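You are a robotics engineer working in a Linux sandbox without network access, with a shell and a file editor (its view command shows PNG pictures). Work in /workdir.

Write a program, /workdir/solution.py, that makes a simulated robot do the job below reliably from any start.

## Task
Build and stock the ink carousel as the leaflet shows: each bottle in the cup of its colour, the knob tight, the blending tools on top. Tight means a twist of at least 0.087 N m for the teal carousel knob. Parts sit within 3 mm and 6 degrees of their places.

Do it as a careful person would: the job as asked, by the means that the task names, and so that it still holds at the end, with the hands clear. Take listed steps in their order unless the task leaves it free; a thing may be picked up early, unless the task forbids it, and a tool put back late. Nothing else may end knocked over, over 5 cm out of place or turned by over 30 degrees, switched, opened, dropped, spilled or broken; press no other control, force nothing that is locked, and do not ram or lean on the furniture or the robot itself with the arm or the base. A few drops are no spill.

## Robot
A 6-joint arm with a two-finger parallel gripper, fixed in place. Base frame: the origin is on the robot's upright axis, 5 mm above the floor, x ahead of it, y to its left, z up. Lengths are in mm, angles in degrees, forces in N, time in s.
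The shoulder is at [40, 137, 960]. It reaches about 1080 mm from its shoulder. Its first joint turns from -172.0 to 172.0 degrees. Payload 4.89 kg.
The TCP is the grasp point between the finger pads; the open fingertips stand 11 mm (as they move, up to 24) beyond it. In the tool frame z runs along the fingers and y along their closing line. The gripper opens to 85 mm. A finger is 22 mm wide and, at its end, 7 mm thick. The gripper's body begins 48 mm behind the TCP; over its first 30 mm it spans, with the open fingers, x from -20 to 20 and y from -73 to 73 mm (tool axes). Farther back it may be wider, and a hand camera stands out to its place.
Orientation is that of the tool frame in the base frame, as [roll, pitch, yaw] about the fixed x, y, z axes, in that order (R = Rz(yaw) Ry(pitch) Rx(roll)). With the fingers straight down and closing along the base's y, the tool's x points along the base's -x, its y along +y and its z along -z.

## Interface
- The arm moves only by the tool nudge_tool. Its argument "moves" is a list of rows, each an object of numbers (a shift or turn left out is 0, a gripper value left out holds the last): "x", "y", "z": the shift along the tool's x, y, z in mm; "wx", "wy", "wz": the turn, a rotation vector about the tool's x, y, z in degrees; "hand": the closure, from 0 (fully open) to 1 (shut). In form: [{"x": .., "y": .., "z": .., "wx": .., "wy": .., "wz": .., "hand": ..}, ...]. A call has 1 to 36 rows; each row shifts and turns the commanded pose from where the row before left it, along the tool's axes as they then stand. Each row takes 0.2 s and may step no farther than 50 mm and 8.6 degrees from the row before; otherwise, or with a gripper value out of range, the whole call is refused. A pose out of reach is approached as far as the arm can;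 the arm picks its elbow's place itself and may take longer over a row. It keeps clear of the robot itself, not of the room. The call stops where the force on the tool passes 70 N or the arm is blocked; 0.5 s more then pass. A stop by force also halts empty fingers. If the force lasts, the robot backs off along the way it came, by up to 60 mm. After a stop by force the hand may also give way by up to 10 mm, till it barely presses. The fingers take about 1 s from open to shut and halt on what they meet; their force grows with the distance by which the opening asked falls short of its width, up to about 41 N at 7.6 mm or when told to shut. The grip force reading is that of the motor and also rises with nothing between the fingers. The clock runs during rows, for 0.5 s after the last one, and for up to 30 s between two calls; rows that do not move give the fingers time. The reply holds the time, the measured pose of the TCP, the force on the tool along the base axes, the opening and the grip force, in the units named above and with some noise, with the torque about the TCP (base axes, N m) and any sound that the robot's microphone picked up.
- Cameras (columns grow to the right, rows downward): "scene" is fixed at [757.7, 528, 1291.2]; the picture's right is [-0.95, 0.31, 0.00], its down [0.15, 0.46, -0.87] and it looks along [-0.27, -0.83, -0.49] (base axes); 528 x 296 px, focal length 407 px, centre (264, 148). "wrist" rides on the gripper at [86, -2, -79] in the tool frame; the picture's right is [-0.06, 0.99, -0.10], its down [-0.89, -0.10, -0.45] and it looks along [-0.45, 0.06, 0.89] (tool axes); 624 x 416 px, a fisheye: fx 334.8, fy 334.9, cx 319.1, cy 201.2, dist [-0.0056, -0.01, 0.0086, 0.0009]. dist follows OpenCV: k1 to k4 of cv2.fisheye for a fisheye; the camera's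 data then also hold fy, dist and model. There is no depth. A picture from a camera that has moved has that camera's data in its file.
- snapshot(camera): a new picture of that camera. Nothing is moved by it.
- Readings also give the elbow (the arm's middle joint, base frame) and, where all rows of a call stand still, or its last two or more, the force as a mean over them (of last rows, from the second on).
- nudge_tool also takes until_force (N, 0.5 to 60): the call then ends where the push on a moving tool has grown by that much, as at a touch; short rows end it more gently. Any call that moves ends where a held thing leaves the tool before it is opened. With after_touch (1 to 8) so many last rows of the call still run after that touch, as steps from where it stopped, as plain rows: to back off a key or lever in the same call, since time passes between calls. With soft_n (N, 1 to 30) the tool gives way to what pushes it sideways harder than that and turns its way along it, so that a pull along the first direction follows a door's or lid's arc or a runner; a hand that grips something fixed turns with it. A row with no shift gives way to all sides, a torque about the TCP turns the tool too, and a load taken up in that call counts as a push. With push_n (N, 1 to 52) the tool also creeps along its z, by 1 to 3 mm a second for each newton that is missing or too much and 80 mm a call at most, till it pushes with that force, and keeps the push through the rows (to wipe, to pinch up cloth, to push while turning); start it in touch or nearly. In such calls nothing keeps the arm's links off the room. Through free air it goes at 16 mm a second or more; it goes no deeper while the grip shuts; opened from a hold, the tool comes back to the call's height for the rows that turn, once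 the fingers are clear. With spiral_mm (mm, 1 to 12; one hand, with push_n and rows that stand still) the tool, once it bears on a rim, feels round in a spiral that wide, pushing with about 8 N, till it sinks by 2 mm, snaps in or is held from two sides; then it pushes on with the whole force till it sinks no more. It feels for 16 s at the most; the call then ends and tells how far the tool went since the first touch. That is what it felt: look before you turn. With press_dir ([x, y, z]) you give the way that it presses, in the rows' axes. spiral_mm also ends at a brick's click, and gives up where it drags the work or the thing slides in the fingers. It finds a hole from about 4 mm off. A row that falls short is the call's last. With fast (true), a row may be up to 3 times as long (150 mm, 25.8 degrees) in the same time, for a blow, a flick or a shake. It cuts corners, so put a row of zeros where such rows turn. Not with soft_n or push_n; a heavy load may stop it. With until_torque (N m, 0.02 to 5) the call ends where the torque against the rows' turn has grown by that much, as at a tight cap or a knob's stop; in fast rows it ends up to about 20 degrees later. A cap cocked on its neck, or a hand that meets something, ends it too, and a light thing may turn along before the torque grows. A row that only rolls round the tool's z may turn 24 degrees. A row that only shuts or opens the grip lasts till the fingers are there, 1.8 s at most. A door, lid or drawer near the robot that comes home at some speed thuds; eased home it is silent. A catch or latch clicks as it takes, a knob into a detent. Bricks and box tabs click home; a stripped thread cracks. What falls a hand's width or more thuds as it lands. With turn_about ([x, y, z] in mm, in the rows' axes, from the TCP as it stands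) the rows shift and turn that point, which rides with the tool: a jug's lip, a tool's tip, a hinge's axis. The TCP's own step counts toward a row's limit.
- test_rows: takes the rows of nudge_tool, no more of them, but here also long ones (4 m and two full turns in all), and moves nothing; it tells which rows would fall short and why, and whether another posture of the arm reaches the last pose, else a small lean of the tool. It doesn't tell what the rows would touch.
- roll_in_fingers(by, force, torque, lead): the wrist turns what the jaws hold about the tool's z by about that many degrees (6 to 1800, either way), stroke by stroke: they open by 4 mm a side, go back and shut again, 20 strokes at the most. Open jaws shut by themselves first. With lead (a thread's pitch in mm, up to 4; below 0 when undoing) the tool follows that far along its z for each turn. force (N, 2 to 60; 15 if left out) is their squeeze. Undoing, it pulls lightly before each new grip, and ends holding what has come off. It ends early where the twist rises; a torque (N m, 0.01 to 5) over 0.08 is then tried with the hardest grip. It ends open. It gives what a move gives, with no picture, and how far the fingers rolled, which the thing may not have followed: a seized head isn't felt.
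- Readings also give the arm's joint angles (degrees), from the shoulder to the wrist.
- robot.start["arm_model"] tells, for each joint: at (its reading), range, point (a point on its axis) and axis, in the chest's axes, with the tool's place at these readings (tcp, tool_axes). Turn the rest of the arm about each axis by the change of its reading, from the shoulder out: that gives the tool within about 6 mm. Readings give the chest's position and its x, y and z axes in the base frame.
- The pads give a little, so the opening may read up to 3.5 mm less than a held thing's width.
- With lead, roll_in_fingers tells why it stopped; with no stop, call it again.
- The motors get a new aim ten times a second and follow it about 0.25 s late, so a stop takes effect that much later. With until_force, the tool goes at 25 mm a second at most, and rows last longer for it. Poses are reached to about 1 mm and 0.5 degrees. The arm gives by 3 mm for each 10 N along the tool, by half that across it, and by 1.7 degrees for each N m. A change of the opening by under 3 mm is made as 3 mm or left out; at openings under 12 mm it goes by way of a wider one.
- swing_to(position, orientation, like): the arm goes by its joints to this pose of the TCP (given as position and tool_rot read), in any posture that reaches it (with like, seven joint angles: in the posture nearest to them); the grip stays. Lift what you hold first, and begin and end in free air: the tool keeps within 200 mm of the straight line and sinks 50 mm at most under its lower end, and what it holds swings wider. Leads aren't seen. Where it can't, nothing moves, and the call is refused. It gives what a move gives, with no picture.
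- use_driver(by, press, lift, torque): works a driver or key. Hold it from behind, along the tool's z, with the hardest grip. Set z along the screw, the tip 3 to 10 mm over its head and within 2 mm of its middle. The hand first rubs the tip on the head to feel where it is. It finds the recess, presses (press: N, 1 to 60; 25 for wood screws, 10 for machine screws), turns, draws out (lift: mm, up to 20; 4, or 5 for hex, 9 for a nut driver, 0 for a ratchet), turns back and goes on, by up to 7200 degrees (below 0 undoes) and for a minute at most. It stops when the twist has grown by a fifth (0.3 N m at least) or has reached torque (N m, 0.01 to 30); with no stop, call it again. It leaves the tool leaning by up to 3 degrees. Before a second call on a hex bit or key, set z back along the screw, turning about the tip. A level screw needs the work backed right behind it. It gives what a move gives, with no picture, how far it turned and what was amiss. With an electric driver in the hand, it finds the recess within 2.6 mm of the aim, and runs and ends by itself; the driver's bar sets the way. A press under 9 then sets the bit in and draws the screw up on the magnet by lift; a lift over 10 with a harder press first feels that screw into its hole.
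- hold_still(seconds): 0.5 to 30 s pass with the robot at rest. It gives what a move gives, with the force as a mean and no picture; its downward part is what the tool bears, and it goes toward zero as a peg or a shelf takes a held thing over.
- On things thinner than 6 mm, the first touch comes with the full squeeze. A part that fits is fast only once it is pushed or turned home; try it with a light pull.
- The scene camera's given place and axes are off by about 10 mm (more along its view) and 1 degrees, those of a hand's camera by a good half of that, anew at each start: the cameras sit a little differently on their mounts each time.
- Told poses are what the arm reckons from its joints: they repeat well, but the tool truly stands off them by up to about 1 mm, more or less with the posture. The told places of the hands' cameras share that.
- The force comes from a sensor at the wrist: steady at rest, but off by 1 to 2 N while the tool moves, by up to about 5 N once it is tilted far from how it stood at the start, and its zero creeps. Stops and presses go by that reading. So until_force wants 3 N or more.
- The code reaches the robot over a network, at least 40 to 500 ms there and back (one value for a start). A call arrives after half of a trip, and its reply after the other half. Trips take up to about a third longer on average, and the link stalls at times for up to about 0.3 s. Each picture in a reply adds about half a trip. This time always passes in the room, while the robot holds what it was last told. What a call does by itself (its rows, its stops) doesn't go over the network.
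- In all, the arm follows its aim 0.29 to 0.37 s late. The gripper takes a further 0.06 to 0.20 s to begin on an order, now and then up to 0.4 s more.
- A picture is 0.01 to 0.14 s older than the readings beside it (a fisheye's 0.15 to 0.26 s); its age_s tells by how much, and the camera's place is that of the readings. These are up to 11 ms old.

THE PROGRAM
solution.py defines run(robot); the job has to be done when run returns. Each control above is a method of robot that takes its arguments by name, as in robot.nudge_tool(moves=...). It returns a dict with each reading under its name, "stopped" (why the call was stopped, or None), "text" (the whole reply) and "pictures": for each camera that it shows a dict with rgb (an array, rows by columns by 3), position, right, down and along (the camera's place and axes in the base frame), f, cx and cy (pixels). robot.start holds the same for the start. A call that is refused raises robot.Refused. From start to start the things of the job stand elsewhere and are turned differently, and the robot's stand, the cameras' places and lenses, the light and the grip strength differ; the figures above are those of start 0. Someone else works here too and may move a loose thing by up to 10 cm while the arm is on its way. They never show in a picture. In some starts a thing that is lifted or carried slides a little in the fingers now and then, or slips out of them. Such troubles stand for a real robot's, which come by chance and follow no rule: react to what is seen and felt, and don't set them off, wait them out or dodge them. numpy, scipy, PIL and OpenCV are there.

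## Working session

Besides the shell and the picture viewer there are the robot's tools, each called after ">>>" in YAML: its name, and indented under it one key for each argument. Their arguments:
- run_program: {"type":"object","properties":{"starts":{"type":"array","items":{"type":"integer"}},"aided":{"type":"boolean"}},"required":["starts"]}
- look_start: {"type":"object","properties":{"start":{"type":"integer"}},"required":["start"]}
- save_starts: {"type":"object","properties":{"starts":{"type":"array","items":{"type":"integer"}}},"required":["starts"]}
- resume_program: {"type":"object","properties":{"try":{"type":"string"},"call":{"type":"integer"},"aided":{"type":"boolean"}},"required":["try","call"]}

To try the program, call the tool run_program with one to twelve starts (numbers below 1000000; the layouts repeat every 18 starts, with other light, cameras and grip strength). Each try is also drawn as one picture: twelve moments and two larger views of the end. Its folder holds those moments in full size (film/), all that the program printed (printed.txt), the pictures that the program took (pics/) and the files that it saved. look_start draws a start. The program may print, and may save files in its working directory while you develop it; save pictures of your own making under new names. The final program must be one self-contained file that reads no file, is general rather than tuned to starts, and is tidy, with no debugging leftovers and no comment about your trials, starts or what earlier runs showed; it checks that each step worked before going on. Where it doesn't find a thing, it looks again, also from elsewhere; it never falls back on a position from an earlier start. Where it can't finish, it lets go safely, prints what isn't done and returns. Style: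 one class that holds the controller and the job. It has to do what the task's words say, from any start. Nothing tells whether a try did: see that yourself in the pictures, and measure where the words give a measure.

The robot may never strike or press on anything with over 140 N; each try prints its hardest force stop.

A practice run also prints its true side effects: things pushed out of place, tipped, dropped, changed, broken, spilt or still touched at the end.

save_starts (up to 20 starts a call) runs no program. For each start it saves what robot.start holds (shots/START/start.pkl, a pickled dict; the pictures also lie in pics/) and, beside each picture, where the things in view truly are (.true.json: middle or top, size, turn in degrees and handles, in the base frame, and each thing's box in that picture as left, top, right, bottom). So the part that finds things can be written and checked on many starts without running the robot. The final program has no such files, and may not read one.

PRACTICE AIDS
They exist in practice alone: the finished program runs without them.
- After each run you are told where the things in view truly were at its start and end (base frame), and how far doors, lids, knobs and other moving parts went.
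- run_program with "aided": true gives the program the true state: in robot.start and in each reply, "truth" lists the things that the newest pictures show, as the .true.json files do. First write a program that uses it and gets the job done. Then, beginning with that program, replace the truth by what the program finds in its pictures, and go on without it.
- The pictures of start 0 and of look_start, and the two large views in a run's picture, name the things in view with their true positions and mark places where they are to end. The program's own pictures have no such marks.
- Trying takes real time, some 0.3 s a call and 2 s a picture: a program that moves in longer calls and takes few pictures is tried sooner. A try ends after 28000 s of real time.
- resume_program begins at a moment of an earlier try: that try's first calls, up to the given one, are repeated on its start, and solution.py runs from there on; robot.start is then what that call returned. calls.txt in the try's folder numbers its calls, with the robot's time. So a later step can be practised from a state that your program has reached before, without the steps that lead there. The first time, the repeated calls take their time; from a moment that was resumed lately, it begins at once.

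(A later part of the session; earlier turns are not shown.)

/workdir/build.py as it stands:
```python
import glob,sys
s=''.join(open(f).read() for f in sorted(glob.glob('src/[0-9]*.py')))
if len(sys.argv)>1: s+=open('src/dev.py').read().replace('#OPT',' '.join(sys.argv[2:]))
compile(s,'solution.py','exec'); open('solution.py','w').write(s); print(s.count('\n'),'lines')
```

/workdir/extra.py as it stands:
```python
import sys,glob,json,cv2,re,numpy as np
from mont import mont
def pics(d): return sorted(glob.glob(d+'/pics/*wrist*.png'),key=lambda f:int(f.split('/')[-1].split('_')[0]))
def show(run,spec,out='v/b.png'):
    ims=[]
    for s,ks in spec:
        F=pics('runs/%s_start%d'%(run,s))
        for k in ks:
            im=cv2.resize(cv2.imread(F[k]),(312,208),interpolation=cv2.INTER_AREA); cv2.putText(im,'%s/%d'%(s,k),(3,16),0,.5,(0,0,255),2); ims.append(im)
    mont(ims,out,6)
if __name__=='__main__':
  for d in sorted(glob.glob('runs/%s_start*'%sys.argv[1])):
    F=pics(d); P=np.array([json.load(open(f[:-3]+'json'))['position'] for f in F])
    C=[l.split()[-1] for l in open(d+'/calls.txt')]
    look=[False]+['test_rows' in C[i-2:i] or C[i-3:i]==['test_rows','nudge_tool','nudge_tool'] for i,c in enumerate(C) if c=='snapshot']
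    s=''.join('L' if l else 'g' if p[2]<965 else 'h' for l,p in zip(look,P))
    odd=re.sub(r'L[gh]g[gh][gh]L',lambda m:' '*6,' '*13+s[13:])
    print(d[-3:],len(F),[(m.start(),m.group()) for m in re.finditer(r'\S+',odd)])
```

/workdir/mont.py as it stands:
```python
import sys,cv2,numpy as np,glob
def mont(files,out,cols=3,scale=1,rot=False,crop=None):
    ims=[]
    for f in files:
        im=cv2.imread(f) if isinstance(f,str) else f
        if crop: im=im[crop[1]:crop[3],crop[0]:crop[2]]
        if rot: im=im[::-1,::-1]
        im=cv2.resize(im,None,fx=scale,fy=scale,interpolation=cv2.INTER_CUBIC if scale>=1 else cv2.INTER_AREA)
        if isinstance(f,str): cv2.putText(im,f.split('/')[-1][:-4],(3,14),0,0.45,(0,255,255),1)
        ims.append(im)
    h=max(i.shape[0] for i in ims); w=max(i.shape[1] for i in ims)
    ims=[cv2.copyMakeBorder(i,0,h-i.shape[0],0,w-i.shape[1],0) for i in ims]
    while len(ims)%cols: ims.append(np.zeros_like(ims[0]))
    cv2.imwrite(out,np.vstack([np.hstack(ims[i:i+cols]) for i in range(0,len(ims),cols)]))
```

>>> run_program:
  starts: [160,142]
  aided: true

```text
start 160: the program crashed; ended at 771 s after 341 calls; force stops 0; side effects: none; picture: runs/055_start160/film.png
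truly, at the start (base frame, mm): carousel foot middle [648.0, -203.0, 822.0], turned 71.0 degrees; large carousel tray middle [550.0, -423.0, 749.0], turned -69.0 degrees; black spacer tube middle [500.0, -259.0, 763.0], turned -19.0 degrees; small carousel tray middle [505.0, -633.0, 745.0], turned -174.0 degrees; brass glide ring middle [637.0, 122.0, 735.0], turned -34.0 degrees; sealed red ink bottle middle [577.0, 47.0, 769.0], turned 67.0 degrees; sealed orange ink bottle middle [528.0, 1.0, 769.0], turned 64.0 degrees; sealed yellow ink bottle middle [627.0, -33.0, 769.0], turned -61.0 degrees; sealed green ink bottle middle [710.0, -412.0, 769.0], turned 120.0 degrees; sealed teal ink bottle middle [709.0, 230.0, 769.0], turned -89.0 degrees; sealed blue ink bottle middle [656.0, -603.0, 769.0], turned -19.0 degrees; sealed purple ink bottle middle [741.0, -608.0, 769.0], turned 39.0 degrees; sealed pink ink bottle middle [698.0, 158.0, 769.0], turned -117.0 degrees; sealed brown ink bottle middle [798.0, -240.0, 769.0], turned 140.0 degrees; sealed grey ink bottle middle [678.0, -532.0, 769.0], turned -61.0 degrees; wooden blending tool middle [593.0, -702.0, 771.0], turned 51.0 degrees
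truly, at the end (base frame, mm): carousel foot middle [648.0, -203.0, 822.0], turned 71.0 degrees; large carousel tray middle [550.0, -423.0, 749.0], turned -69.0 degrees; black spacer tube middle [500.0, -259.0, 763.0], turned -19.0 degrees; small carousel tray middle [505.0, -633.0, 745.0], turned -174.0 degrees; brass glide ring middle [775.0, 1.0, 735.0], turned 112.0 degrees; brass glide ring middle [638.0, 122.0, 735.0], turned -33.0 degrees; sealed red ink bottle middle [577.0, 47.0, 769.0], turned 67.0 degrees; sealed orange ink bottle middle [528.0, 1.0, 769.0], turned 64.0 degrees; sealed yellow ink bottle middle [627.0, -33.0, 769.0], turned -61.0 degrees; sealed green ink bottle middle [710.0, -412.0, 769.0], turned 120.0 degrees; sealed teal ink bottle middle [709.0, 230.0, 769.0], turned -89.0 degrees; sealed blue ink bottle middle [656.0, -603.0, 769.0], turned -19.0 degrees; sealed purple ink bottle middle [741.0, -608.0, 769.0], turned 39.0 degrees; sealed pink ink bottle middle [698.0, 158.0, 769.0], turned -117.0 degrees; sealed brown ink bottle middle [798.0, -240.0, 769.0], turned 140.0 degrees; sealed grey ink bottle middle [678.0, -532.0, 769.0], turned -61.0 degrees
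pitch [-18.   0. -37.]
0.5 0.7>0.9/-0.2 0.8>0.9/-0.3 0.2>0.3/-0.3 0.8>0.9/0.1 0.9>1.0/0.1
0 0.2>0.2/0.7 0.0>0.2/0.7 0.4>0.4/0.3 -0.5>-0.4/0.0 0.0>0.1/0.0
-0.4 -1.0>-0.9/-0.2 -0.6>-0.5/-0.3 -0.1>-0.1/0.1 0.0>0.0/0.1 -0.2>-0.1/-0.1
-0.8 -1.0>-1.0/-0.2 -1.1>-1.0/-0.2 -1.2>-1.1/0.0 -1.0>-1.0/-0.4 -0.4>-1.0/0.5
-1.2 0.2>-0.7/-0.2 -1.5>-1.4/0.3 -0.8>-0.7/0.4 -0.6>-0.6/3.5 -1.3>-1.3/0.2
-1.6 -1.3>-1.2/-0.1 -1.4>-1.3/0.3 -1.9>-1.6/-0.6 -1.6>-1.5/-0.4 -1.1>-1.0/-0.3
-2.0 -1.9>-1.3/2.4 -1.8>-1.4/2.5 -1.3>-1.2/0.3 -1.5>-1.4/-0.3 -1.9>-1.5/3.2
pitch [-99.   0. -37.]
0.5 0.3>0.4/0.4 1.1>1.2/0.2 0.2>0.4/-0.1 1.3>1.4/-0.1 0.5>0.5/0.4
0 -0.3>-0.2/-0.3 0.7>0.8/2.6 0.4>0.5/2.2 0.1>0.2/0.2 0.5>0.6/0.0
-0.4 0.0>0.2/0.3 -0.4>-0.2/0.1 -0.7>-0.5/0.4 0.1>0.2/0.5 -0.5>-0.3/-0.4
-0.8 -0.5>-0.3/-0.3 -0.6>-0.5/-0.3 -1.1>-0.9/0.1 -1.1>-1.0/0.1 -0.7>-0.5/0.0
-1.2 -0.9>-0.8/0.4 -0.6>-0.5/0.2 -1.4>-1.3/0.2 -0.8>-0.7/0.1 -1.1>-0.9/-0.2
-1.6 -1.8>-1.6/0.3 -1.7>-1.5/-0.2 -0.8>-0.7/-0.2 -1.3>-1.2/0.2 -1.6>-1.4/-0.4
-2.0 -1.9>-1.6/0.4 -2.1>-1.6/2.2 -2.2>-1.4/2.7 -2.0>-1.5/0.3 -1.9>-1.5/3.7
grip test only

start 142: the program crashed; ended at 718 s after 353 calls; force stops 0; side effects: none; picture: runs/055_start142/film.png
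truly, at the start (base frame, mm): carousel foot middle [648.0, -204.0, 822.0], turned 71.0 degrees; large carousel tray middle [550.0, -423.0, 749.0], turned -69.0 degrees; black spacer tube middle [500.0, -259.0, 763.0], turned -19.0 degrees; small carousel tray middle [505.0, -633.0, 745.0], turned -174.0 degrees; brass glide ring middle [775.0, 1.0, 735.0], turned 111.0 degrees; brass glide ring middle [637.0, 121.0, 735.0], turned -34.0 degrees; sealed red ink bottle middle [577.0, 47.0, 769.0], turned 67.0 degrees; sealed orange ink bottle middle [528.0, 1.0, 769.0], turned 64.0 degrees; sealed yellow ink bottle middle [627.0, -33.0, 769.0], turned -61.0 degrees; sealed green ink bottle middle [709.0, -412.0, 769.0], turned 120.0 degrees; sealed teal ink bottle middle [709.0, 229.0, 769.0], turned -89.0 degrees; sealed blue ink bottle middle [655.0, -603.0, 769.0], turned -19.0 degrees; sealed purple ink bottle middle [741.0, -609.0, 769.0], turned 39.0 degrees; sealed pink ink bottle middle [699.0, 158.0, 769.0], turned -117.0 degrees; sealed brown ink bottle middle [798.0, -240.0, 769.0], turned 140.0 degrees; sealed grey ink bottle middle [678.0, -532.0, 769.0], turned -61.0 degrees
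truly, at the end (base frame, mm): carousel foot middle [686.0, -284.0, 822.0], turned 70.0 degrees; large carousel tray middle [550.0, -423.0, 749.0], turned -69.0 degrees; black spacer tube middle [500.0, -259.0, 763.0], turned -19.0 degrees; small carousel tray middle [505.0, -633.0, 745.0], turned -174.0 degrees; brass glide ring middle [775.0, -1.0, 735.0], turned 117.0 degrees; brass glide ring middle [638.0, 122.0, 735.0], turned -33.0 degrees; sealed red ink bottle middle [577.0, 47.0, 769.0], turned 67.0 degrees; sealed orange ink bottle middle [528.0, 1.0, 769.0], turned 64.0 degrees; sealed yellow ink bottle middle [627.0, -33.0, 769.0], turned -61.0 degrees; sealed green ink bottle middle [709.0, -412.0, 769.0], turned 120.0 degrees; sealed teal ink bottle middle [709.0, 229.0, 769.0], turned -89.0 degrees; sealed blue ink bottle middle [655.0, -603.0, 769.0], turned -19.0 degrees; sealed purple ink bottle middle [741.0, -609.0, 769.0], turned 39.0 degrees; sealed pink ink bottle middle [699.0, 158.0, 769.0], turned -117.0 degrees; sealed brown ink bottle middle [798.0, -240.0, 769.0], turned 140.0 degrees; sealed grey ink bottle middle [678.0, -532.0, 769.0], turned -61.0 degrees
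pitch [-18.   0. -37.]
0.5 0.5>0.6/0.4 0.9>1.1/0.3 0.4>0.5/-0.3 0.9>1.1/0.6 0.9>1.1/0.1
0 -0.1>0.1/0.4 -0.2>-0.1/0.3 0.1>0.2/0.6 0.5>0.6/0.1 -0.2>0.1/0.3
-0.4 -0.1>0.0/0.0 -0.6>-0.5/0.3 -0.4>-0.5/-0.1 -0.3>-0.1/0.4 0.2>0.3/0.1
-0.8 -1.2>-1.2/0.4 -1.0>-0.9/0.1 -0.7>-0.6/0.2 -0.5>-0.4/0.2 -0.4>-0.2/2.4
-1.2 -1.4>-1.3/0.1 -0.8>-0.7/0.1 -0.8>-0.7/0.1 -1.0>-0.6/0.7 -1.3>-1.2/0.2
-1.6 -2.1>-1.7/0.0 -1.9>-1.5/1.4 -1.5>-1.5/-0.1 -1.4>-1.4/-0.2 -1.5>-1.4/0.0
-2.0 -2.0>-1.4/0.7 -1.7>-1.4/-0.1 -2.1>-1.2/2.2 -2.1>-1.3/2.1 -1.9>-1.3/2.1
pitch [-108.    0.  -37.]
0.5 0.3>0.4/0.0 0.7>0.9/0.3 0.3>0.4/0.3 0.6>0.7/0.5 0.2>0.3/0.3
0 -0.2>-0.1/0.3 0.0>0.2/0.4 0.3>-0.7/0.1 -0.5>-0.4/0.3 0.1>0.2/-0.3
-0.4 -0.6>-0.5/0.1 0.0>-1.1/0.3 -0.6>-0.4/-0.3 -0.3>-0.1/0.2 0.3>0.4/0.6
-0.8 -1.1>-0.8/0.2 -0.7>-0.6/-0.1 -0.5>-0.6/-0.4 -0.7>-0.5/0.0 -0.4>-0.2/0.0
-1.2 -0.6>-0.4/-0.1 -1.2>-0.9/0.6 -1.3>-1.1/0.4 -0.7>-0.9/0.4 -1.4>-1.2/0.0
-1.6 -1.8>-1.4/0.5 -0.8>-0.6/2.9 -1.4>-1.3/0.4 -2.1>-1.3/2.9 -1.4>-1.2/0.2
-2.0 -1.4>-1.2/0.5 -1.8>-1.4/0.0 -2.3>-1.7/2.5 -1.6>-1.4/3.1 -1.6>-1.2/2.8
grip test only
```

```bash
cd /workdir && python build.py && awk 'length>120' solution.py; cp solution.py final_v8.py; rm -rf src_v8; cp -r src src_v8; diff final_v7.py final_v8.py | grep '^[<>]' | cut -c1-130
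```

```text
1711 lines
> STOCK = ('bottle', 'tool')
< SURE_SUPPORT = {kind: 0.36 if kind in ('bottle', 'tool') else 0.46 for kind in KIT}
> SURE_SUPPORT = {kind: 0.36 if kind in STOCK else 0.46 for kind in KIT}
<          'tool': ('wood', (-0.25, 0.22, 0.53), (0.7, 0.25, 0.4)),
<          'bottle': ('black', (-1.1, 0.03, 0.04), (0.7, 0.35, 0.35)),
>          'tool': ('wood', (-0.35, 0.22, 0.53), (0.85, 0.25, 0.4)),
>          'bottle': ('black', (-1.1, 0.03, 0.04), (0.95, 0.35, 0.35)),
< GRIPS = {'ring': (5.2, 3.8, 34, 7), 'large tray': (25, 12, 25.6, 12), 'small tray': (21, 6.3, 25.6, 12),
<          'spacer': (50, 10, 26, 7), 'bottle': (52, 6.5, 16.6, 6.5), 'tool': (64, 12, 22.2, 7), 'knob': (8, 6, 27.6, 7)}
> GRIPS = {'ring': (5.6, 3.3, 34, 7), 'large tray': (25, 12, 25.6, 12), 'small tray': (21, 6.3, 25.6, 12),
>          'spacer': (50, 10, 26, 7), 'bottle': (52, 6.5, 16.6, 6.5), 'tool': (64, 12, 22.2, 7),
>          'knob': (8, 5.4, 27.6, 7)}
<         seen = self.colours(part, views, others).get(material)
<         return None if seen is None else bool(np.linalg.norm((seen - centre) / spread) < 1)
>         seen = self.colours(part, views, others)
>         if material not in seen:
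>             return None
>         if 'shoulder' in seen:
>             # A shadow may be as dark as a bottle's cap, but has no lighter shoulder round it.
>             contrast = seen['shoulder'] - seen[material]
>             if contrast[0] + np.hypot(*contrast[1:]) < 0.2:
>                 return False
>         return bool(np.linalg.norm((seen[material] - centre) / spread) < 1)
<         return bool(merit > 2 * LEAST_SUPPORT) or self.coloured_right(part, [view], others)
>         # From above, an empty cup has much the outline of what belongs in it.
>         return merit > 2 * LEAST_SUPPORT and part.kind not in STOCK or self.coloured_right(part, [view], others)
<             depth, slope = min(point[2] - self.table - 2, 10.0), rot[2]
>             depth, slope = min(point[2] - self.table - 2.5, 10.0), rot[2]
<                 if not other.mounted or other.kind in ('bottle', 'tool')]
>                 if not other.mounted or other.kind in STOCK]
```

>>> run_program:
  starts: [207,208,209,210,211,212,213,214,215]

```text
start 207: the program ran to its end; ended at 1509 s after 755 calls; force stops 0; side effects: none; picture: runs/056_start207/film.png
truly, at the start (base frame, mm): carousel foot middle [355.0, -672.0, 828.0], turned -131.0 degrees; large carousel tray middle [174.0, -743.0, 763.0], turned -118.0 degrees; black spacer tube middle [247.0, -842.0, 775.0], turned -96.0 degrees; small carousel tray middle [37.0, -863.0, 759.0], turned 124.0 degrees; brass glide ring middle [584.0, -255.0, 750.0], turned 156.0 degrees; brass glide ring middle [558.0, -440.0, 750.0], turned -43.0 degrees; sealed red ink bottle middle [372.0, -902.0, 780.0], turned -65.0 degrees; sealed orange ink bottle middle [103.0, -982.0, 780.0], turned -98.0 degrees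; sealed yellow ink bottle middle [177.0, -910.0, 780.0], turned 38.0 degrees; sealed green ink bottle middle [292.0, -802.0, 780.0], turned -27.0 degrees; sealed teal ink bottle middle [565.0, -384.0, 780.0], turned -122.0 degrees; sealed blue ink bottle middle [371.0, -798.0, 780.0], turned 158.0 degrees; sealed purple ink bottle middle [206.0, -979.0, 780.0], turned -117.0 degrees; sealed pink ink bottle middle [668.0, -543.0, 780.0], turned 52.0 degrees; sealed brown ink bottle middle [719.0, -430.0, 780.0], turned 36.0 degrees; sealed grey ink bottle middle [571.0, -509.0, 780.0], turned 5.0 degrees
truly, at the end (base frame, mm): carousel foot middle [355.0, -673.0, 828.0], turned -130.0 degrees; large carousel tray middle [355.0, -673.0, 787.0], turned -112.0 degrees; black spacer tube middle [354.0, -673.0, 834.0], turned -91.0 degrees; small carousel tray middle [355.0, -673.0, 886.0], turned 142.0 degrees; sealed red ink bottle middle [297.0, -650.0, 809.0], turned -68.0 degrees; sealed orange ink bottle middle [294.0, -689.0, 809.0], turned -74.0 degrees; sealed yellow ink bottle middle [315.0, -722.0, 809.0], turned 109.0 degrees; sealed green ink bottle middle [351.0, -737.0, 809.0], turned -78.0 degrees; sealed teal ink bottle middle [388.0, -728.0, 809.0], turned -171.0 degrees; sealed blue ink bottle middle [414.0, -698.0, 809.0], turned 162.0 degrees; sealed purple ink bottle middle [417.0, -659.0, 809.0], turned -102.0 degrees; sealed pink ink bottle middle [396.0, -625.0, 809.0], turned 29.0 degrees; sealed brown ink bottle middle [360.0, -611.0, 809.0], turned 59.0 degrees; sealed grey ink bottle middle [322.0, -620.0, 809.0], turned -33.0 degrees; wooden blending tool middle [351.0, -634.0, 913.0], turned -172.0 degrees; wooden blending tool middle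 [315.0, -677.0, 913.0], turned 165.0 degrees
The knob is tight at 0.24 N m.
The carousel is built and stocked.

start 208: the program ran to its end; ended at 1397 s after 696 calls; force stops 0; side effects: none; picture: runs/056_start208/film.png
truly, at the start (base frame, mm): carousel foot middle [376.0, -564.0, 824.0], turned -140.0 degrees; large carousel tray middle [182.0, -666.0, 753.0], turned -135.0 degrees; black spacer tube middle [335.0, -926.0, 766.0], turned 129.0 degrees; small carousel tray middle [3.0, -778.0, 749.0], turned -126.0 degrees; brass glide ring middle [704.0, -409.0, 739.0], turned 178.0 degrees; brass glide ring middle [285.0, -478.0, 739.0], turned -138.0 degrees; sealed red ink bottle middle [515.0, -514.0, 772.0], turned -151.0 degrees; sealed orange ink bottle middle [584.0, -366.0, 772.0], turned -35.0 degrees; sealed yellow ink bottle middle [447.0, -661.0, 772.0], turned 99.0 degrees; sealed green ink bottle middle [253.0, -913.0, 772.0], turned 41.0 degrees; sealed teal ink bottle middle [239.0, -514.0, 772.0], turned 90.0 degrees; sealed blue ink bottle middle [317.0, -402.0, 772.0], turned -31.0 degrees; sealed purple ink bottle middle [135.0, -988.0, 772.0], turned -97.0 degrees; sealed pink ink bottle middle [566.0, -215.0, 772.0], turned 67.0 degrees; sealed brown ink bottle middle [493.0, -552.0, 772.0], turned -136.0 degrees; sealed grey ink bottle middle [283.0, -776.0, 772.0], turned 150.0 degrees
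truly, at the end (base frame, mm): carousel foot middle [376.0, -564.0, 824.0], turned -140.0 degrees; large carousel tray middle [376.0, -564.0, 779.0], turned -119.0 degrees; black spacer tube middle [376.0, -564.0, 830.0], turned 138.0 degrees; small carousel tray middle [376.0, -564.0, 886.0], turned -90.0 degrees; sealed red ink bottle middle [316.0, -530.0, 803.0], turned -153.0 degrees; sealed orange ink bottle middle [308.0, -573.0, 803.0], turned -35.0 degrees; sealed yellow ink bottle middle [326.0, -610.0, 803.0], turned 159.0 degrees; sealed teal ink bottle middle [404.0, -626.0, 803.0], turned 78.0 degrees; sealed purple ink bottle middle [444.0, -556.0, 803.0], turned -95.0 degrees; sealed pink ink bottle middle [426.0, -517.0, 803.0], turned 21.0 degrees; sealed brown ink bottle middle [390.0, -496.0, 803.0], turned -41.0 degrees; sealed grey ink bottle middle [348.0, -502.0, 803.0], turned 137.0 degrees; wooden blending tool middle [408.0, -534.0, 916.0], turned 144.0 degrees; wooden blending tool middle [345.0, -596.0, 916.0], turned 154.0 degrees; wooden blending tool middle [407.0, -596.0, 916.0], turned -22.0 degrees; wooden blending tool middle [345.0, -534.0, 916.0], turned 21.0 degrees
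The knob is tight at 0.30 N m.
The carousel is built and stocked.

start 209: the program ran to its end; ended at 1379 s after 748 calls; force stops 0; side effects: none; picture: runs/056_start209/film.png
truly, at the start (base frame, mm): carousel foot middle [582.0, -430.0, 827.0], turned -115.0 degrees; large carousel tray middle [338.0, -754.0, 761.0], turned -106.0 degrees; black spacer tube middle [457.0, -432.0, 773.0], turned -50.0 degrees; small carousel tray middle [453.0, -624.0, 757.0], turned -114.0 degrees; brass glide ring middle [675.0, -164.0, 747.0], turned -7.0 degrees; brass glide ring middle [900.0, -273.0, 747.0], turned -79.0 degrees; sealed red ink bottle middle [603.0, -672.0, 778.0], turned -45.0 degrees; sealed orange ink bottle middle [754.0, -440.0, 778.0], turned -156.0 degrees; sealed yellow ink bottle middle [658.0, -613.0, 778.0], turned -148.0 degrees; sealed green ink bottle middle [642.0, -268.0, 778.0], turned 72.0 degrees; sealed teal ink bottle middle [690.0, -112.0, 778.0], turned 67.0 degrees; sealed blue ink bottle middle [535.0, -179.0, 778.0], turned 40.0 degrees; sealed purple ink bottle middle [523.0, -325.0, 778.0], turned -81.0 degrees; sealed pink ink bottle middle [584.0, -849.0, 778.0], turned -41.0 degrees; sealed brown ink bottle middle [808.0, -232.0, 778.0], turned 72.0 degrees; sealed grey ink bottle middle [526.0, -828.0, 778.0], turned 110.0 degrees
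truly, at the end (base frame, mm): carousel foot middle [583.0, -431.0, 827.0], turned -122.0 degrees; large carousel tray middle [583.0, -431.0, 785.0], turned -86.0 degrees; black spacer tube middle [582.0, -431.0, 833.0], turned -46.0 degrees; small carousel tray middle [583.0, -431.0, 885.0], turned -99.0 degrees; sealed red ink bottle middle [518.0, -435.0, 807.0], turned -32.0 degrees; sealed orange ink bottle middle [533.0, -472.0, 807.0], turned -124.0 degrees; sealed green ink bottle middle [608.0, -491.0, 807.0], turned 3.0 degrees; sealed teal ink bottle middle [638.0, -465.0, 807.0], turned 18.0 degrees; sealed blue ink bottle middle [647.0, -426.0, 807.0], turned 24.0 degrees; sealed purple ink bottle middle [632.0, -390.0, 807.0], turned -50.0 degrees; sealed pink ink bottle middle [599.0, -369.0, 807.0], turned -30.0 degrees; sealed brown ink bottle middle [559.0, -370.0, 807.0], turned 105.0 degrees; sealed grey ink bottle middle [528.0, -396.0, 807.0], turned 124.0 degrees; wooden blending tool middle [608.0, -464.0, 913.0], turned 172.0 degrees; wooden blending tool middle [560.0, -398.0, 913.0], turned -41.0 degrees; wooden blending tool middle [616.0, -407.0, 913.0], turned 144.0 degrees
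The knob is tight at 0.27 N m.
The carousel is built and stocked.

start 210: the program ran to its end; ended at 1638 s after 733 calls; force stops 0; side effects: none; picture: runs/056_start210/film.png
truly, at the start (base frame, mm): carousel foot middle [350.0, -654.0, 811.0], turned 134.0 degrees; large carousel tray middle [-25.0, -755.0, 748.0], turned -145.0 degrees; black spacer tube middle [707.0, -478.0, 760.0], turned -137.0 degrees; small carousel tray middle [175.0, -719.0, 744.0], turned -144.0 degrees; brass glide ring middle [495.0, -561.0, 735.0], turned 172.0 degrees; brass glide ring middle [376.0, -456.0, 735.0], turned 148.0 degrees; sealed red ink bottle middle [400.0, -527.0, 764.0], turned 151.0 degrees; sealed orange ink bottle middle [618.0, -522.0, 764.0], turned 44.0 degrees; sealed yellow ink bottle middle [586.0, -563.0, 764.0], turned -65.0 degrees; sealed green ink bottle middle [142.0, -888.0, 764.0], turned 89.0 degrees; sealed teal ink bottle middle [24.0, -912.0, 764.0], turned 29.0 degrees; sealed blue ink bottle middle [382.0, -786.0, 764.0], turned -34.0 degrees; sealed purple ink bottle middle [213.0, -1009.0, 764.0], turned -43.0 degrees; sealed pink ink bottle middle [698.0, -307.0, 764.0], turned -120.0 degrees; sealed brown ink bottle middle [638.0, -399.0, 764.0], turned 95.0 degrees; sealed grey ink bottle middle [573.0, -684.0, 764.0], turned -41.0 degrees
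truly, at the end (base frame, mm): carousel foot middle [350.0, -654.0, 811.0], turned 134.0 degrees; large carousel tray middle [350.0, -654.0, 771.0], turned -112.0 degrees; black spacer tube middle [350.0, -654.0, 817.0], turned -172.0 degrees; small carousel tray middle [350.0, -654.0, 867.0], turned -135.0 degrees; sealed red ink bottle middle [293.0, -632.0, 793.0], turned 149.0 degrees; sealed orange ink bottle middle [290.0, -670.0, 793.0], turned 60.0 degrees; sealed yellow ink bottle middle [311.0, -701.0, 793.0], turned -16.0 degrees; sealed green ink bottle middle [346.0, -715.0, 793.0], turned 50.0 degrees; sealed blue ink bottle middle [407.0, -677.0, 793.0], turned -30.0 degrees; sealed purple ink bottle middle [410.0, -640.0, 793.0], turned -35.0 degrees; sealed pink ink bottle middle [389.0, -608.0, 793.0], turned -160.0 degrees; sealed brown ink bottle middle [355.0, -592.0, 793.0], turned 116.0 degrees; sealed grey ink bottle middle [318.0, -602.0, 793.0], turned -74.0 degrees; wooden blending tool middle [351.0, -615.0, 894.0], turned 105.0 degrees; wooden blending tool middle [350.0, -694.0, 894.0], turned -92.0 degrees; wooden blending tool middle [311.0, -654.0, 894.0], turned 10.0 degrees
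The knob is tight at 0.21 N m.
The carousel is built and stocked.

start 211: the program ran to its end; ended at 2247 s after 1171 calls; force stops 0; side effects: none; picture: runs/056_start211/film.png
truly, at the start (base frame, mm): carousel foot middle [433.0, -639.0, 829.0], turned -138.0 degrees; large carousel tray middle [255.0, -697.0, 763.0], turned -166.0 degrees; black spacer tube middle [186.0, -974.0, 775.0], turned 114.0 degrees; small carousel tray middle [53.0, -828.0, 759.0], turned 147.0 degrees; brass glide ring middle [599.0, -477.0, 749.0], turned -26.0 degrees; brass glide ring middle [644.0, -653.0, 749.0], turned -71.0 degrees; sealed red ink bottle middle [714.0, -604.0, 780.0], turned -5.0 degrees; sealed orange ink bottle middle [298.0, -905.0, 780.0], turned 92.0 degrees; sealed yellow ink bottle middle [329.0, -509.0, 780.0], turned -108.0 degrees; sealed green ink bottle middle [493.0, -541.0, 780.0], turned 47.0 degrees; sealed teal ink bottle middle [85.0, -956.0, 780.0], turned -122.0 degrees; sealed blue ink bottle middle [274.0, -860.0, 780.0], turned -133.0 degrees; sealed purple ink bottle middle [487.0, -461.0, 780.0], turned 138.0 degrees; sealed pink ink bottle middle [787.0, -661.0, 780.0], turned 125.0 degrees; sealed brown ink bottle middle [395.0, -481.0, 780.0], turned -69.0 degrees; sealed grey ink bottle middle [642.0, -575.0, 780.0], turned 106.0 degrees
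truly, at the end (base frame, mm): carousel foot middle [509.0, -634.0, 829.0], turned -139.0 degrees; large carousel tray middle [509.0, -634.0, 787.0], turned -150.0 degrees; black spacer tube middle [509.0, -633.0, 835.0], turned 139.0 degrees; small carousel tray middle [509.0, -634.0, 888.0], turned -178.0 degrees; sealed red ink bottle middle [477.0, -579.0, 810.0], turned -49.0 degrees; sealed orange ink bottle middle [451.0, -608.0, 810.0], turned 101.0 degrees; sealed yellow ink bottle middle [446.0, -648.0, 810.0], turned -82.0 degrees; sealed green ink bottle middle [466.0, -683.0, 810.0], turned 100.0 degrees; sealed teal ink bottle middle [503.0, -699.0, 810.0], turned -10.0 degrees; sealed blue ink bottle middle [541.0, -690.0, 810.0], turned -148.0 degrees; sealed purple ink bottle middle [567.0, -662.0, 810.0], turned -28.0 degrees; sealed pink ink bottle middle [572.0, -622.0, 810.0], turned 100.0 degrees; sealed brown ink bottle middle [553.0, -587.0, 810.0], turned -56.0 degrees; sealed grey ink bottle middle [516.0, -571.0, 810.0], turned 32.0 degrees; wooden blending tool middle [482.0, -664.0, 916.0], turned 135.0 degrees; wooden blending tool middle [479.0, -606.0, 916.0], turned 40.0 degrees
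The knob is tight at 0.25 N m.
The carousel is built and stocked.

start 212: the program ran to its end; ended at 1493 s after 743 calls; force stops 0; side effects: none; picture: runs/056_start212/film.png
truly, at the start (base frame, mm): carousel foot middle [208.0, -508.0, 824.0], turned 91.0 degrees; large carousel tray middle [78.0, -691.0, 758.0], turned -128.0 degrees; black spacer tube middle [34.0, -950.0, 770.0], turned -47.0 degrees; small carousel tray middle [-92.0, -819.0, 754.0], turned -155.0 degrees; brass glide ring middle [686.0, -347.0, 745.0], turned -52.0 degrees; brass glide ring middle [696.0, -593.0, 745.0], turned 79.0 degrees; sealed red ink bottle middle [573.0, -465.0, 775.0], turned -167.0 degrees; sealed orange ink bottle middle [473.0, -369.0, 775.0], turned 164.0 degrees; sealed yellow ink bottle middle [676.0, -670.0, 775.0], turned 28.0 degrees; sealed green ink bottle middle [128.0, -821.0, 775.0], turned -111.0 degrees; sealed teal ink bottle middle [529.0, -407.0, 775.0], turned -116.0 degrees; sealed blue ink bottle middle [341.0, -615.0, 775.0], turned -11.0 degrees; sealed purple ink bottle middle [500.0, -316.0, 775.0], turned 51.0 degrees; sealed pink ink bottle middle [294.0, -798.0, 775.0], turned -128.0 degrees; sealed brown ink bottle middle [433.0, -688.0, 775.0], turned 84.0 degrees; sealed grey ink bottle middle [308.0, -410.0, 775.0], turned -16.0 degrees
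truly, at the end (base frame, mm): carousel foot middle [210.0, -507.0, 824.0], turned 91.0 degrees; large carousel tray middle [210.0, -508.0, 782.0], turned -122.0 degrees; black spacer tube middle [210.0, -507.0, 830.0], turned -40.0 degrees; small carousel tray middle [210.0, -507.0, 882.0], turned -138.0 degrees; sealed red ink bottle middle [156.0, -472.0, 805.0], turned 161.0 degrees; sealed orange ink bottle middle [146.0, -511.0, 805.0], turned 169.0 degrees; sealed green ink bottle middle [194.0, -570.0, 805.0], turned -153.0 degrees; sealed teal ink bottle middle [234.0, -568.0, 805.0], turned -166.0 degrees; sealed blue ink bottle middle [265.0, -542.0, 805.0], turned -14.0 degrees; sealed purple ink bottle middle [274.0, -504.0, 805.0], turned 56.0 degrees; sealed pink ink bottle middle [260.0, -466.0, 805.0], turned -132.0 degrees; sealed brown ink bottle middle [226.0, -445.0, 805.0], turned 125.0 degrees; sealed grey ink bottle middle [187.0, -448.0, 805.0], turned -49.0 degrees; wooden blending tool middle [169.0, -506.0, 910.0], turned -112.0 degrees; wooden blending tool middle [212.0, -467.0, 910.0], turned 102.0 degrees; wooden blending tool middle [251.0, -510.0, 910.0], turned -40.0 degrees
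The knob is tight at 0.21 N m.
The carousel is built and stocked.

start 213: the program ran to its end; ended at 1424 s after 741 calls; force stops 0; side effects: none; picture: runs/056_start213/film.png
truly, at the start (base frame, mm): carousel foot middle [442.0, -547.0, 831.0], turned -71.0 degrees; large carousel tray middle [110.0, -772.0, 760.0], turned -129.0 degrees; black spacer tube middle [455.0, -408.0, 773.0], turned 93.0 degrees; small carousel tray middle [275.0, -722.0, 756.0], turned -153.0 degrees; brass glide ring middle [836.0, -281.0, 746.0], turned -42.0 degrees; brass glide ring middle [628.0, -394.0, 746.0], turned -102.0 degrees; sealed red ink bottle middle [626.0, -664.0, 779.0], turned 111.0 degrees; sealed orange ink bottle middle [562.0, -618.0, 779.0], turned 139.0 degrees; sealed yellow ink bottle middle [716.0, -577.0, 779.0], turned -78.0 degrees; sealed green ink bottle middle [758.0, -511.0, 779.0], turned -19.0 degrees; sealed teal ink bottle middle [731.0, -354.0, 779.0], turned 112.0 degrees; sealed blue ink bottle middle [289.0, -894.0, 779.0], turned 15.0 degrees; sealed purple ink bottle middle [596.0, -488.0, 779.0], turned -154.0 degrees; sealed pink ink bottle middle [536.0, -724.0, 779.0], turned 99.0 degrees; sealed brown ink bottle middle [507.0, -636.0, 779.0], turned -29.0 degrees; sealed grey ink bottle middle [652.0, -588.0, 779.0], turned -162.0 degrees
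truly, at the end (base frame, mm): carousel foot middle [443.0, -548.0, 831.0], turned -71.0 degrees; large carousel tray middle [443.0, -549.0, 786.0], turned -94.0 degrees; black spacer tube middle [443.0, -549.0, 837.0], turned 92.0 degrees; small carousel tray middle [443.0, -549.0, 893.0], turned -139.0 degrees; sealed red ink bottle middle [375.0, -544.0, 810.0], turned 107.0 degrees; sealed orange ink bottle middle [385.0, -585.0, 810.0], turned 178.0 degrees; sealed yellow ink bottle middle [417.0, -611.0, 810.0], turned -163.0 degrees; sealed green ink bottle middle [460.0, -615.0, 810.0], turned -77.0 degrees; sealed teal ink bottle middle [495.0, -593.0, 810.0], turned 82.0 degrees; sealed purple ink bottle middle [501.0, -513.0, 810.0], turned -126.0 degrees; sealed pink ink bottle middle [469.0, -486.0, 810.0], turned 94.0 degrees; sealed brown ink bottle middle [427.0, -482.0, 810.0], turned -15.0 degrees; sealed grey ink bottle middle [391.0, -505.0, 810.0], turned -175.0 degrees; wooden blending tool middle [447.0, -506.0, 923.0], turned 34.0 degrees; wooden blending tool middle [399.0, -546.0, 923.0], turned -140.0 degrees; wooden blending tool middle [487.0, -551.0, 923.0], turned 77.0 degrees
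The knob is tight at 0.30 N m.
The carousel is built and stocked.

start 214: the program ran to its end; ended at 1395 s after 708 calls; force stops 0; side effects: none; picture: runs/056_start214/film.png
truly, at the start (base frame, mm): carousel foot middle [648.0, -203.0, 822.0], turned 71.0 degrees; large carousel tray middle [550.0, -423.0, 749.0], turned -69.0 degrees; black spacer tube middle [500.0, -259.0, 763.0], turned -19.0 degrees; small carousel tray middle [505.0, -633.0, 745.0], turned -174.0 degrees; brass glide ring middle [775.0, 2.0, 735.0], turned 111.0 degrees; brass glide ring middle [637.0, 122.0, 735.0], turned -34.0 degrees; sealed red ink bottle middle [577.0, 47.0, 769.0], turned 67.0 degrees; sealed orange ink bottle middle [528.0, 1.0, 769.0], turned 64.0 degrees; sealed yellow ink bottle middle [627.0, -33.0, 769.0], turned -61.0 degrees; sealed green ink bottle middle [710.0, -412.0, 769.0], turned 120.0 degrees; sealed teal ink bottle middle [709.0, 230.0, 769.0], turned -89.0 degrees; sealed blue ink bottle middle [656.0, -603.0, 769.0], turned -19.0 degrees; sealed purple ink bottle middle [741.0, -608.0, 769.0], turned 39.0 degrees; sealed pink ink bottle middle [698.0, 158.0, 769.0], turned -117.0 degrees; sealed brown ink bottle middle [798.0, -240.0, 769.0], turned 140.0 degrees; sealed grey ink bottle middle [678.0, -532.0, 769.0], turned -61.0 degrees
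truly, at the end (base frame, mm): carousel foot middle [648.0, -203.0, 822.0], turned 71.0 degrees; large carousel tray middle [647.0, -203.0, 776.0], turned -44.0 degrees; black spacer tube middle [647.0, -204.0, 829.0], turned -2.0 degrees; small carousel tray middle [648.0, -204.0, 886.0], turned -138.0 degrees; sealed red ink bottle middle [599.0, -254.0, 801.0], turned 68.0 degrees; sealed yellow ink bottle middle [681.0, -265.0, 801.0], turned -133.0 degrees; sealed green ink bottle middle [711.0, -233.0, 801.0], turned 112.0 degrees; sealed teal ink bottle middle [716.0, -190.0, 801.0], turned -123.0 degrees; sealed blue ink bottle middle [696.0, -151.0, 801.0], turned 29.0 degrees; sealed purple ink bottle middle [657.0, -133.0, 801.0], turned 68.0 degrees; sealed pink ink bottle middle [614.0, -141.0, 801.0], turned -144.0 degrees; sealed brown ink bottle middle [584.0, -172.0, 801.0], turned 123.0 degrees; sealed grey ink bottle middle [578.0, -216.0, 801.0], turned -42.0 degrees; wooden blending tool middle [694.0, -205.0, 917.0], turned 84.0 degrees; wooden blending tool middle [603.0, -201.0, 917.0], turned -132.0 degrees; wooden blending tool middle [650.0, -159.0, 917.0], turned -59.0 degrees
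The knob is tight at 0.27 N m.
The carousel is built and stocked.

start 215: the program ran to its end; ended at 2049 s after 1076 calls; force stops 0; side effects: none; picture: runs/056_start215/film.png
truly, at the start (base frame, mm): carousel foot middle [387.0, -557.0, 836.0], turned -33.0 degrees; large carousel tray middle [170.0, -689.0, 766.0], turned -115.0 degrees; black spacer tube middle [278.0, -891.0, 779.0], turned 26.0 degrees; small carousel tray middle [-9.0, -789.0, 762.0], turned 130.0 degrees; brass glide ring middle [618.0, -487.0, 752.0], turned 154.0 degrees; brass glide ring middle [600.0, -225.0, 752.0], turned 92.0 degrees; sealed red ink bottle middle [97.0, -873.0, 784.0], turned -29.0 degrees; sealed orange ink bottle middle [368.0, -789.0, 784.0], turned 74.0 degrees; sealed yellow ink bottle middle [751.0, -546.0, 784.0], turned -99.0 degrees; sealed green ink bottle middle [589.0, -442.0, 784.0], turned 21.0 degrees; sealed teal ink bottle middle [528.0, -645.0, 784.0], turned -84.0 degrees; sealed blue ink bottle middle [368.0, -413.0, 784.0], turned 40.0 degrees; sealed purple ink bottle middle [61.0, -966.0, 784.0], turned 139.0 degrees; sealed pink ink bottle middle [448.0, -672.0, 784.0], turned -87.0 degrees; sealed brown ink bottle middle [476.0, -437.0, 784.0], turned -74.0 degrees; sealed grey ink bottle middle [580.0, -606.0, 784.0], turned 52.0 degrees
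truly, at the end (base frame, mm): carousel foot middle [386.0, -558.0, 836.0], turned -33.0 degrees; large carousel tray middle [386.0, -558.0, 791.0], turned -88.0 degrees; black spacer tube middle [386.0, -558.0, 842.0], turned 34.0 degrees; small carousel tray middle [386.0, -558.0, 897.0], turned 164.0 degrees; sealed red ink bottle middle [319.0, -561.0, 815.0], turned 19.0 degrees; sealed orange ink bottle middle [334.0, -600.0, 815.0], turned 140.0 degrees; sealed green ink bottle middle [411.0, -621.0, 815.0], turned -21.0 degrees; sealed teal ink bottle middle [443.0, -595.0, 815.0], turned -90.0 degrees; sealed blue ink bottle middle [454.0, -555.0, 815.0], turned 61.0 degrees; sealed purple ink bottle middle [439.0, -516.0, 815.0], turned -134.0 degrees; sealed pink ink bottle middle [404.0, -493.0, 815.0], turned -84.0 degrees; sealed brown ink bottle middle [363.0, -494.0, 815.0], turned -154.0 degrees; sealed grey ink bottle middle [330.0, -521.0, 815.0], turned 37.0 degrees; wooden blending tool middle [424.0, -537.0, 927.0], turned 112.0 degrees; wooden blending tool middle [366.0, -521.0, 927.0], turned -110.0 degrees; wooden blending tool middle [408.0, -596.0, 927.0], turned -67.0 degrees
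The knob is tight at 0.27 N m.
The carousel is built and stocked.
```

```bash
cd /workdir; cmp solution.py final_v8.py && echo same; cat ends.py; python ends.py 056; python extra.py 056
```

```text
same
import sys,glob,cv2,numpy as np
from mont import mont
ims=[]
for d in sorted(glob.glob('runs/%s_start*'%sys.argv[1])):
    F=sorted(glob.glob(d+'/pics/*wrist*.png'),key=lambda f:int(f.split('/')[-1].split('_')[0]))
    for f in ((F[-3],F[-1]) if len(F)>3 else ()):
        im=cv2.imread(f)[20:310,170:470].copy(); cv2.putText(im,d.split('start')[1],(3,18),0,.6,(0,0,255),2); ims.append(im)
mont(ims,'v/a.png',6)
207 148 [(13, 'L'), (86, 'LgghhhLLgLLLLL'), (106, 'LLL'), (145, 'LLL')]
208 140 [(13, 'L'), (98, 'LLL'), (137, 'LLL')]
209 148 [(13, 'L'), (98, 'LLLLgghLLLL'), (145, 'LLL')]
210 140 [(13, 'L'), (98, 'LLL'), (137, 'LLL')]
211 216 [(13, 'LLLLL'), (24, 'L'), (43, 'gghhL'), (54, 'LgghLLLLLLLL'), (138, 'LLL'), (171, 'LgghLLLLLLLLLLLLLLLLLLLLLLLLLL'), (213, 'LLL')]
212 142 [(13, 'LLgghggL'), (27, 'LgghggL'), (100, 'LLL'), (139, 'LLL')]
213 150 [(13, 'L'), (98, 'LLLLgghhhLLLLgLLLLL'), (147, 'LLL')]
214 140 [(13, 'L'), (98, 'LLL'), (137, 'LLL')]
215 198 [(13, 'L'), (32, 'LgghLLLL'), (106, 'LLLLgghLLLL'), (147, 'LgghLLLLLL'), (163, 'LgghLLLLLLLL'), (181, 'LL'), (195, 'LLL')]
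```

View /workdir/v/a.png

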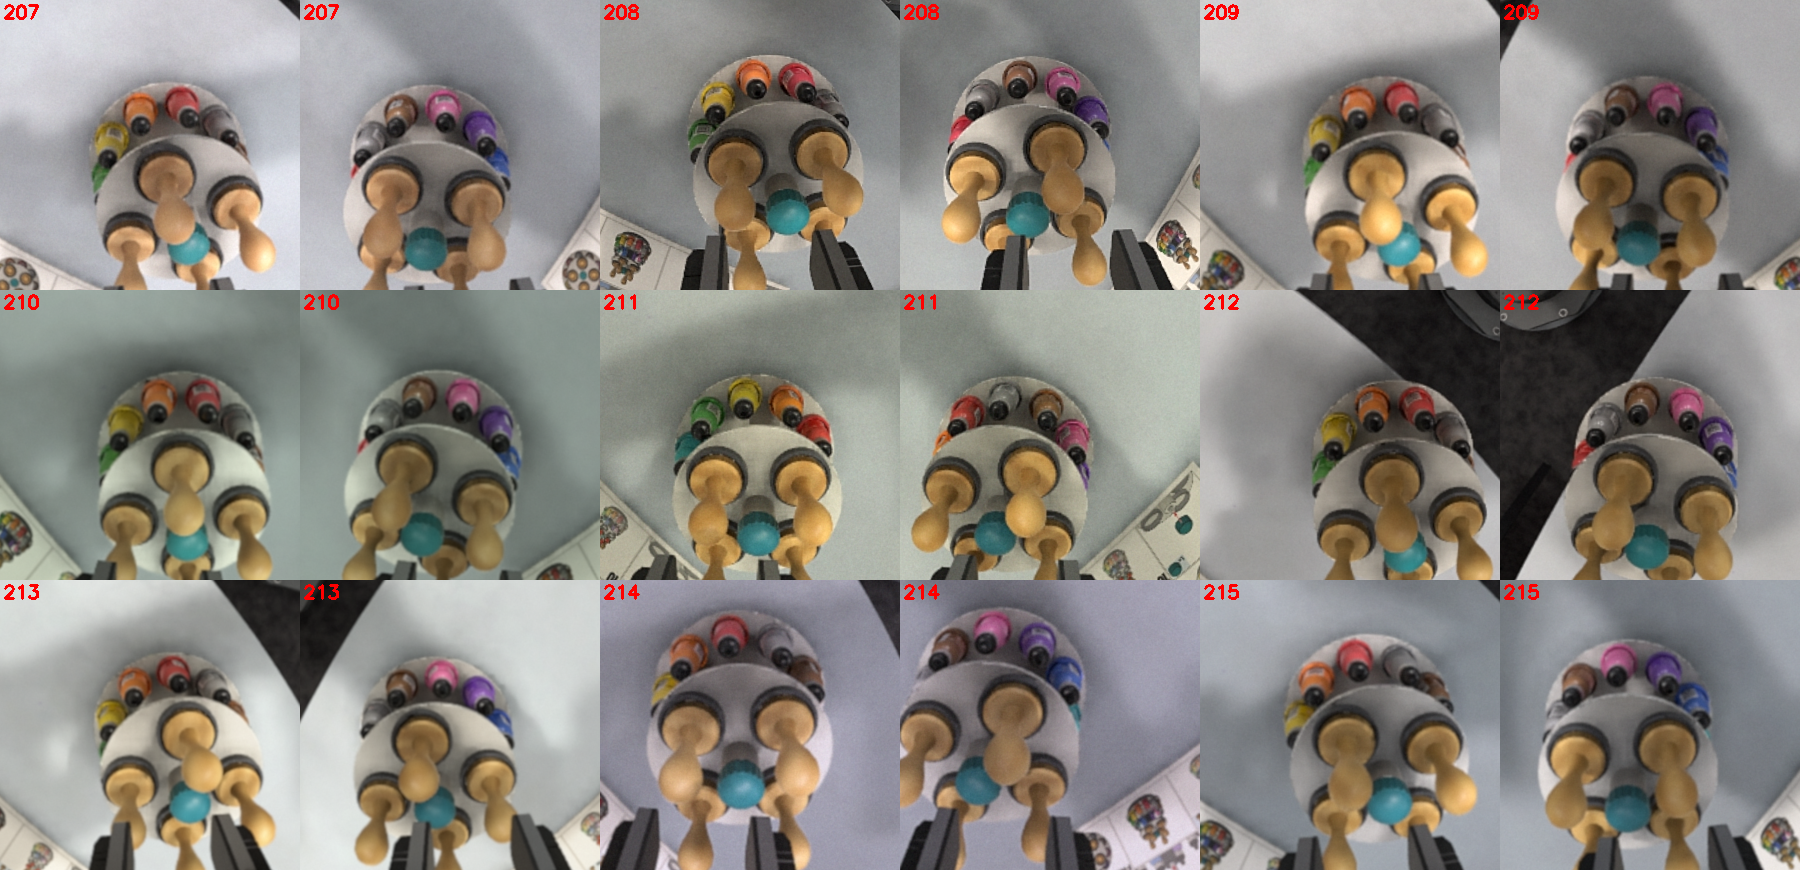

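```bash
cd /workdir && cat extra.py
```

```text
import sys,glob,json,cv2,re,numpy as np
from mont import mont
def pics(d): return sorted(glob.glob(d+'/pics/*wrist*.png'),key=lambda f:int(f.split('/')[-1].split('_')[0]))
def show(run,spec,out='v/b.png'):
    ims=[]
    for s,ks in spec:
        F=pics('runs/%s_start%d'%(run,s))
        for k in ks:
            im=cv2.resize(cv2.imread(F[k]),(312,208),interpolation=cv2.INTER_AREA); cv2.putText(im,'%s/%d'%(s,k),(3,16),0,.5,(0,0,255),2); ims.append(im)
    mont(ims,out,6)
if __name__=='__main__':
  for d in sorted(glob.glob('runs/%s_start*'%sys.argv[1])):
    F=pics(d); P=np.array([json.load(open(f[:-3]+'json'))['position'] for f in F])
    C=[l.split()[-1] for l in open(d+'/calls.txt')]
    look=[False]+['test_rows' in C[i-2:i] or C[i-3:i]==['test_rows','nudge_tool','nudge_tool'] for i,c in enumerate(C) if c=='snapshot']
    s=''.join('L' if l else 'g' if p[2]<965 else 'h' for l,p in zip(look,P))
    odd=re.sub(r'L[gh]g[gh][gh]L',lambda m:' '*6,' '*13+s[13:])
    print(d[-3:],len(F),[(m.start(),m.group()) for m in re.finditer(r'\S+',odd)])
```

```bash
cd /workdir && python -c "
from extra import show
show('056',[(207,[88,90,91,93,95,97]),(209,[103,104,106]),(212,[16,19,30]),(211,[45,46,56,57,59,63,173,174,176,196,199,200]),(213,[103,105,106,108,111,114]),(215,[35,37,112,114,150,152,166,168,173,180,181,182])])"
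```

```text
(no output)
```

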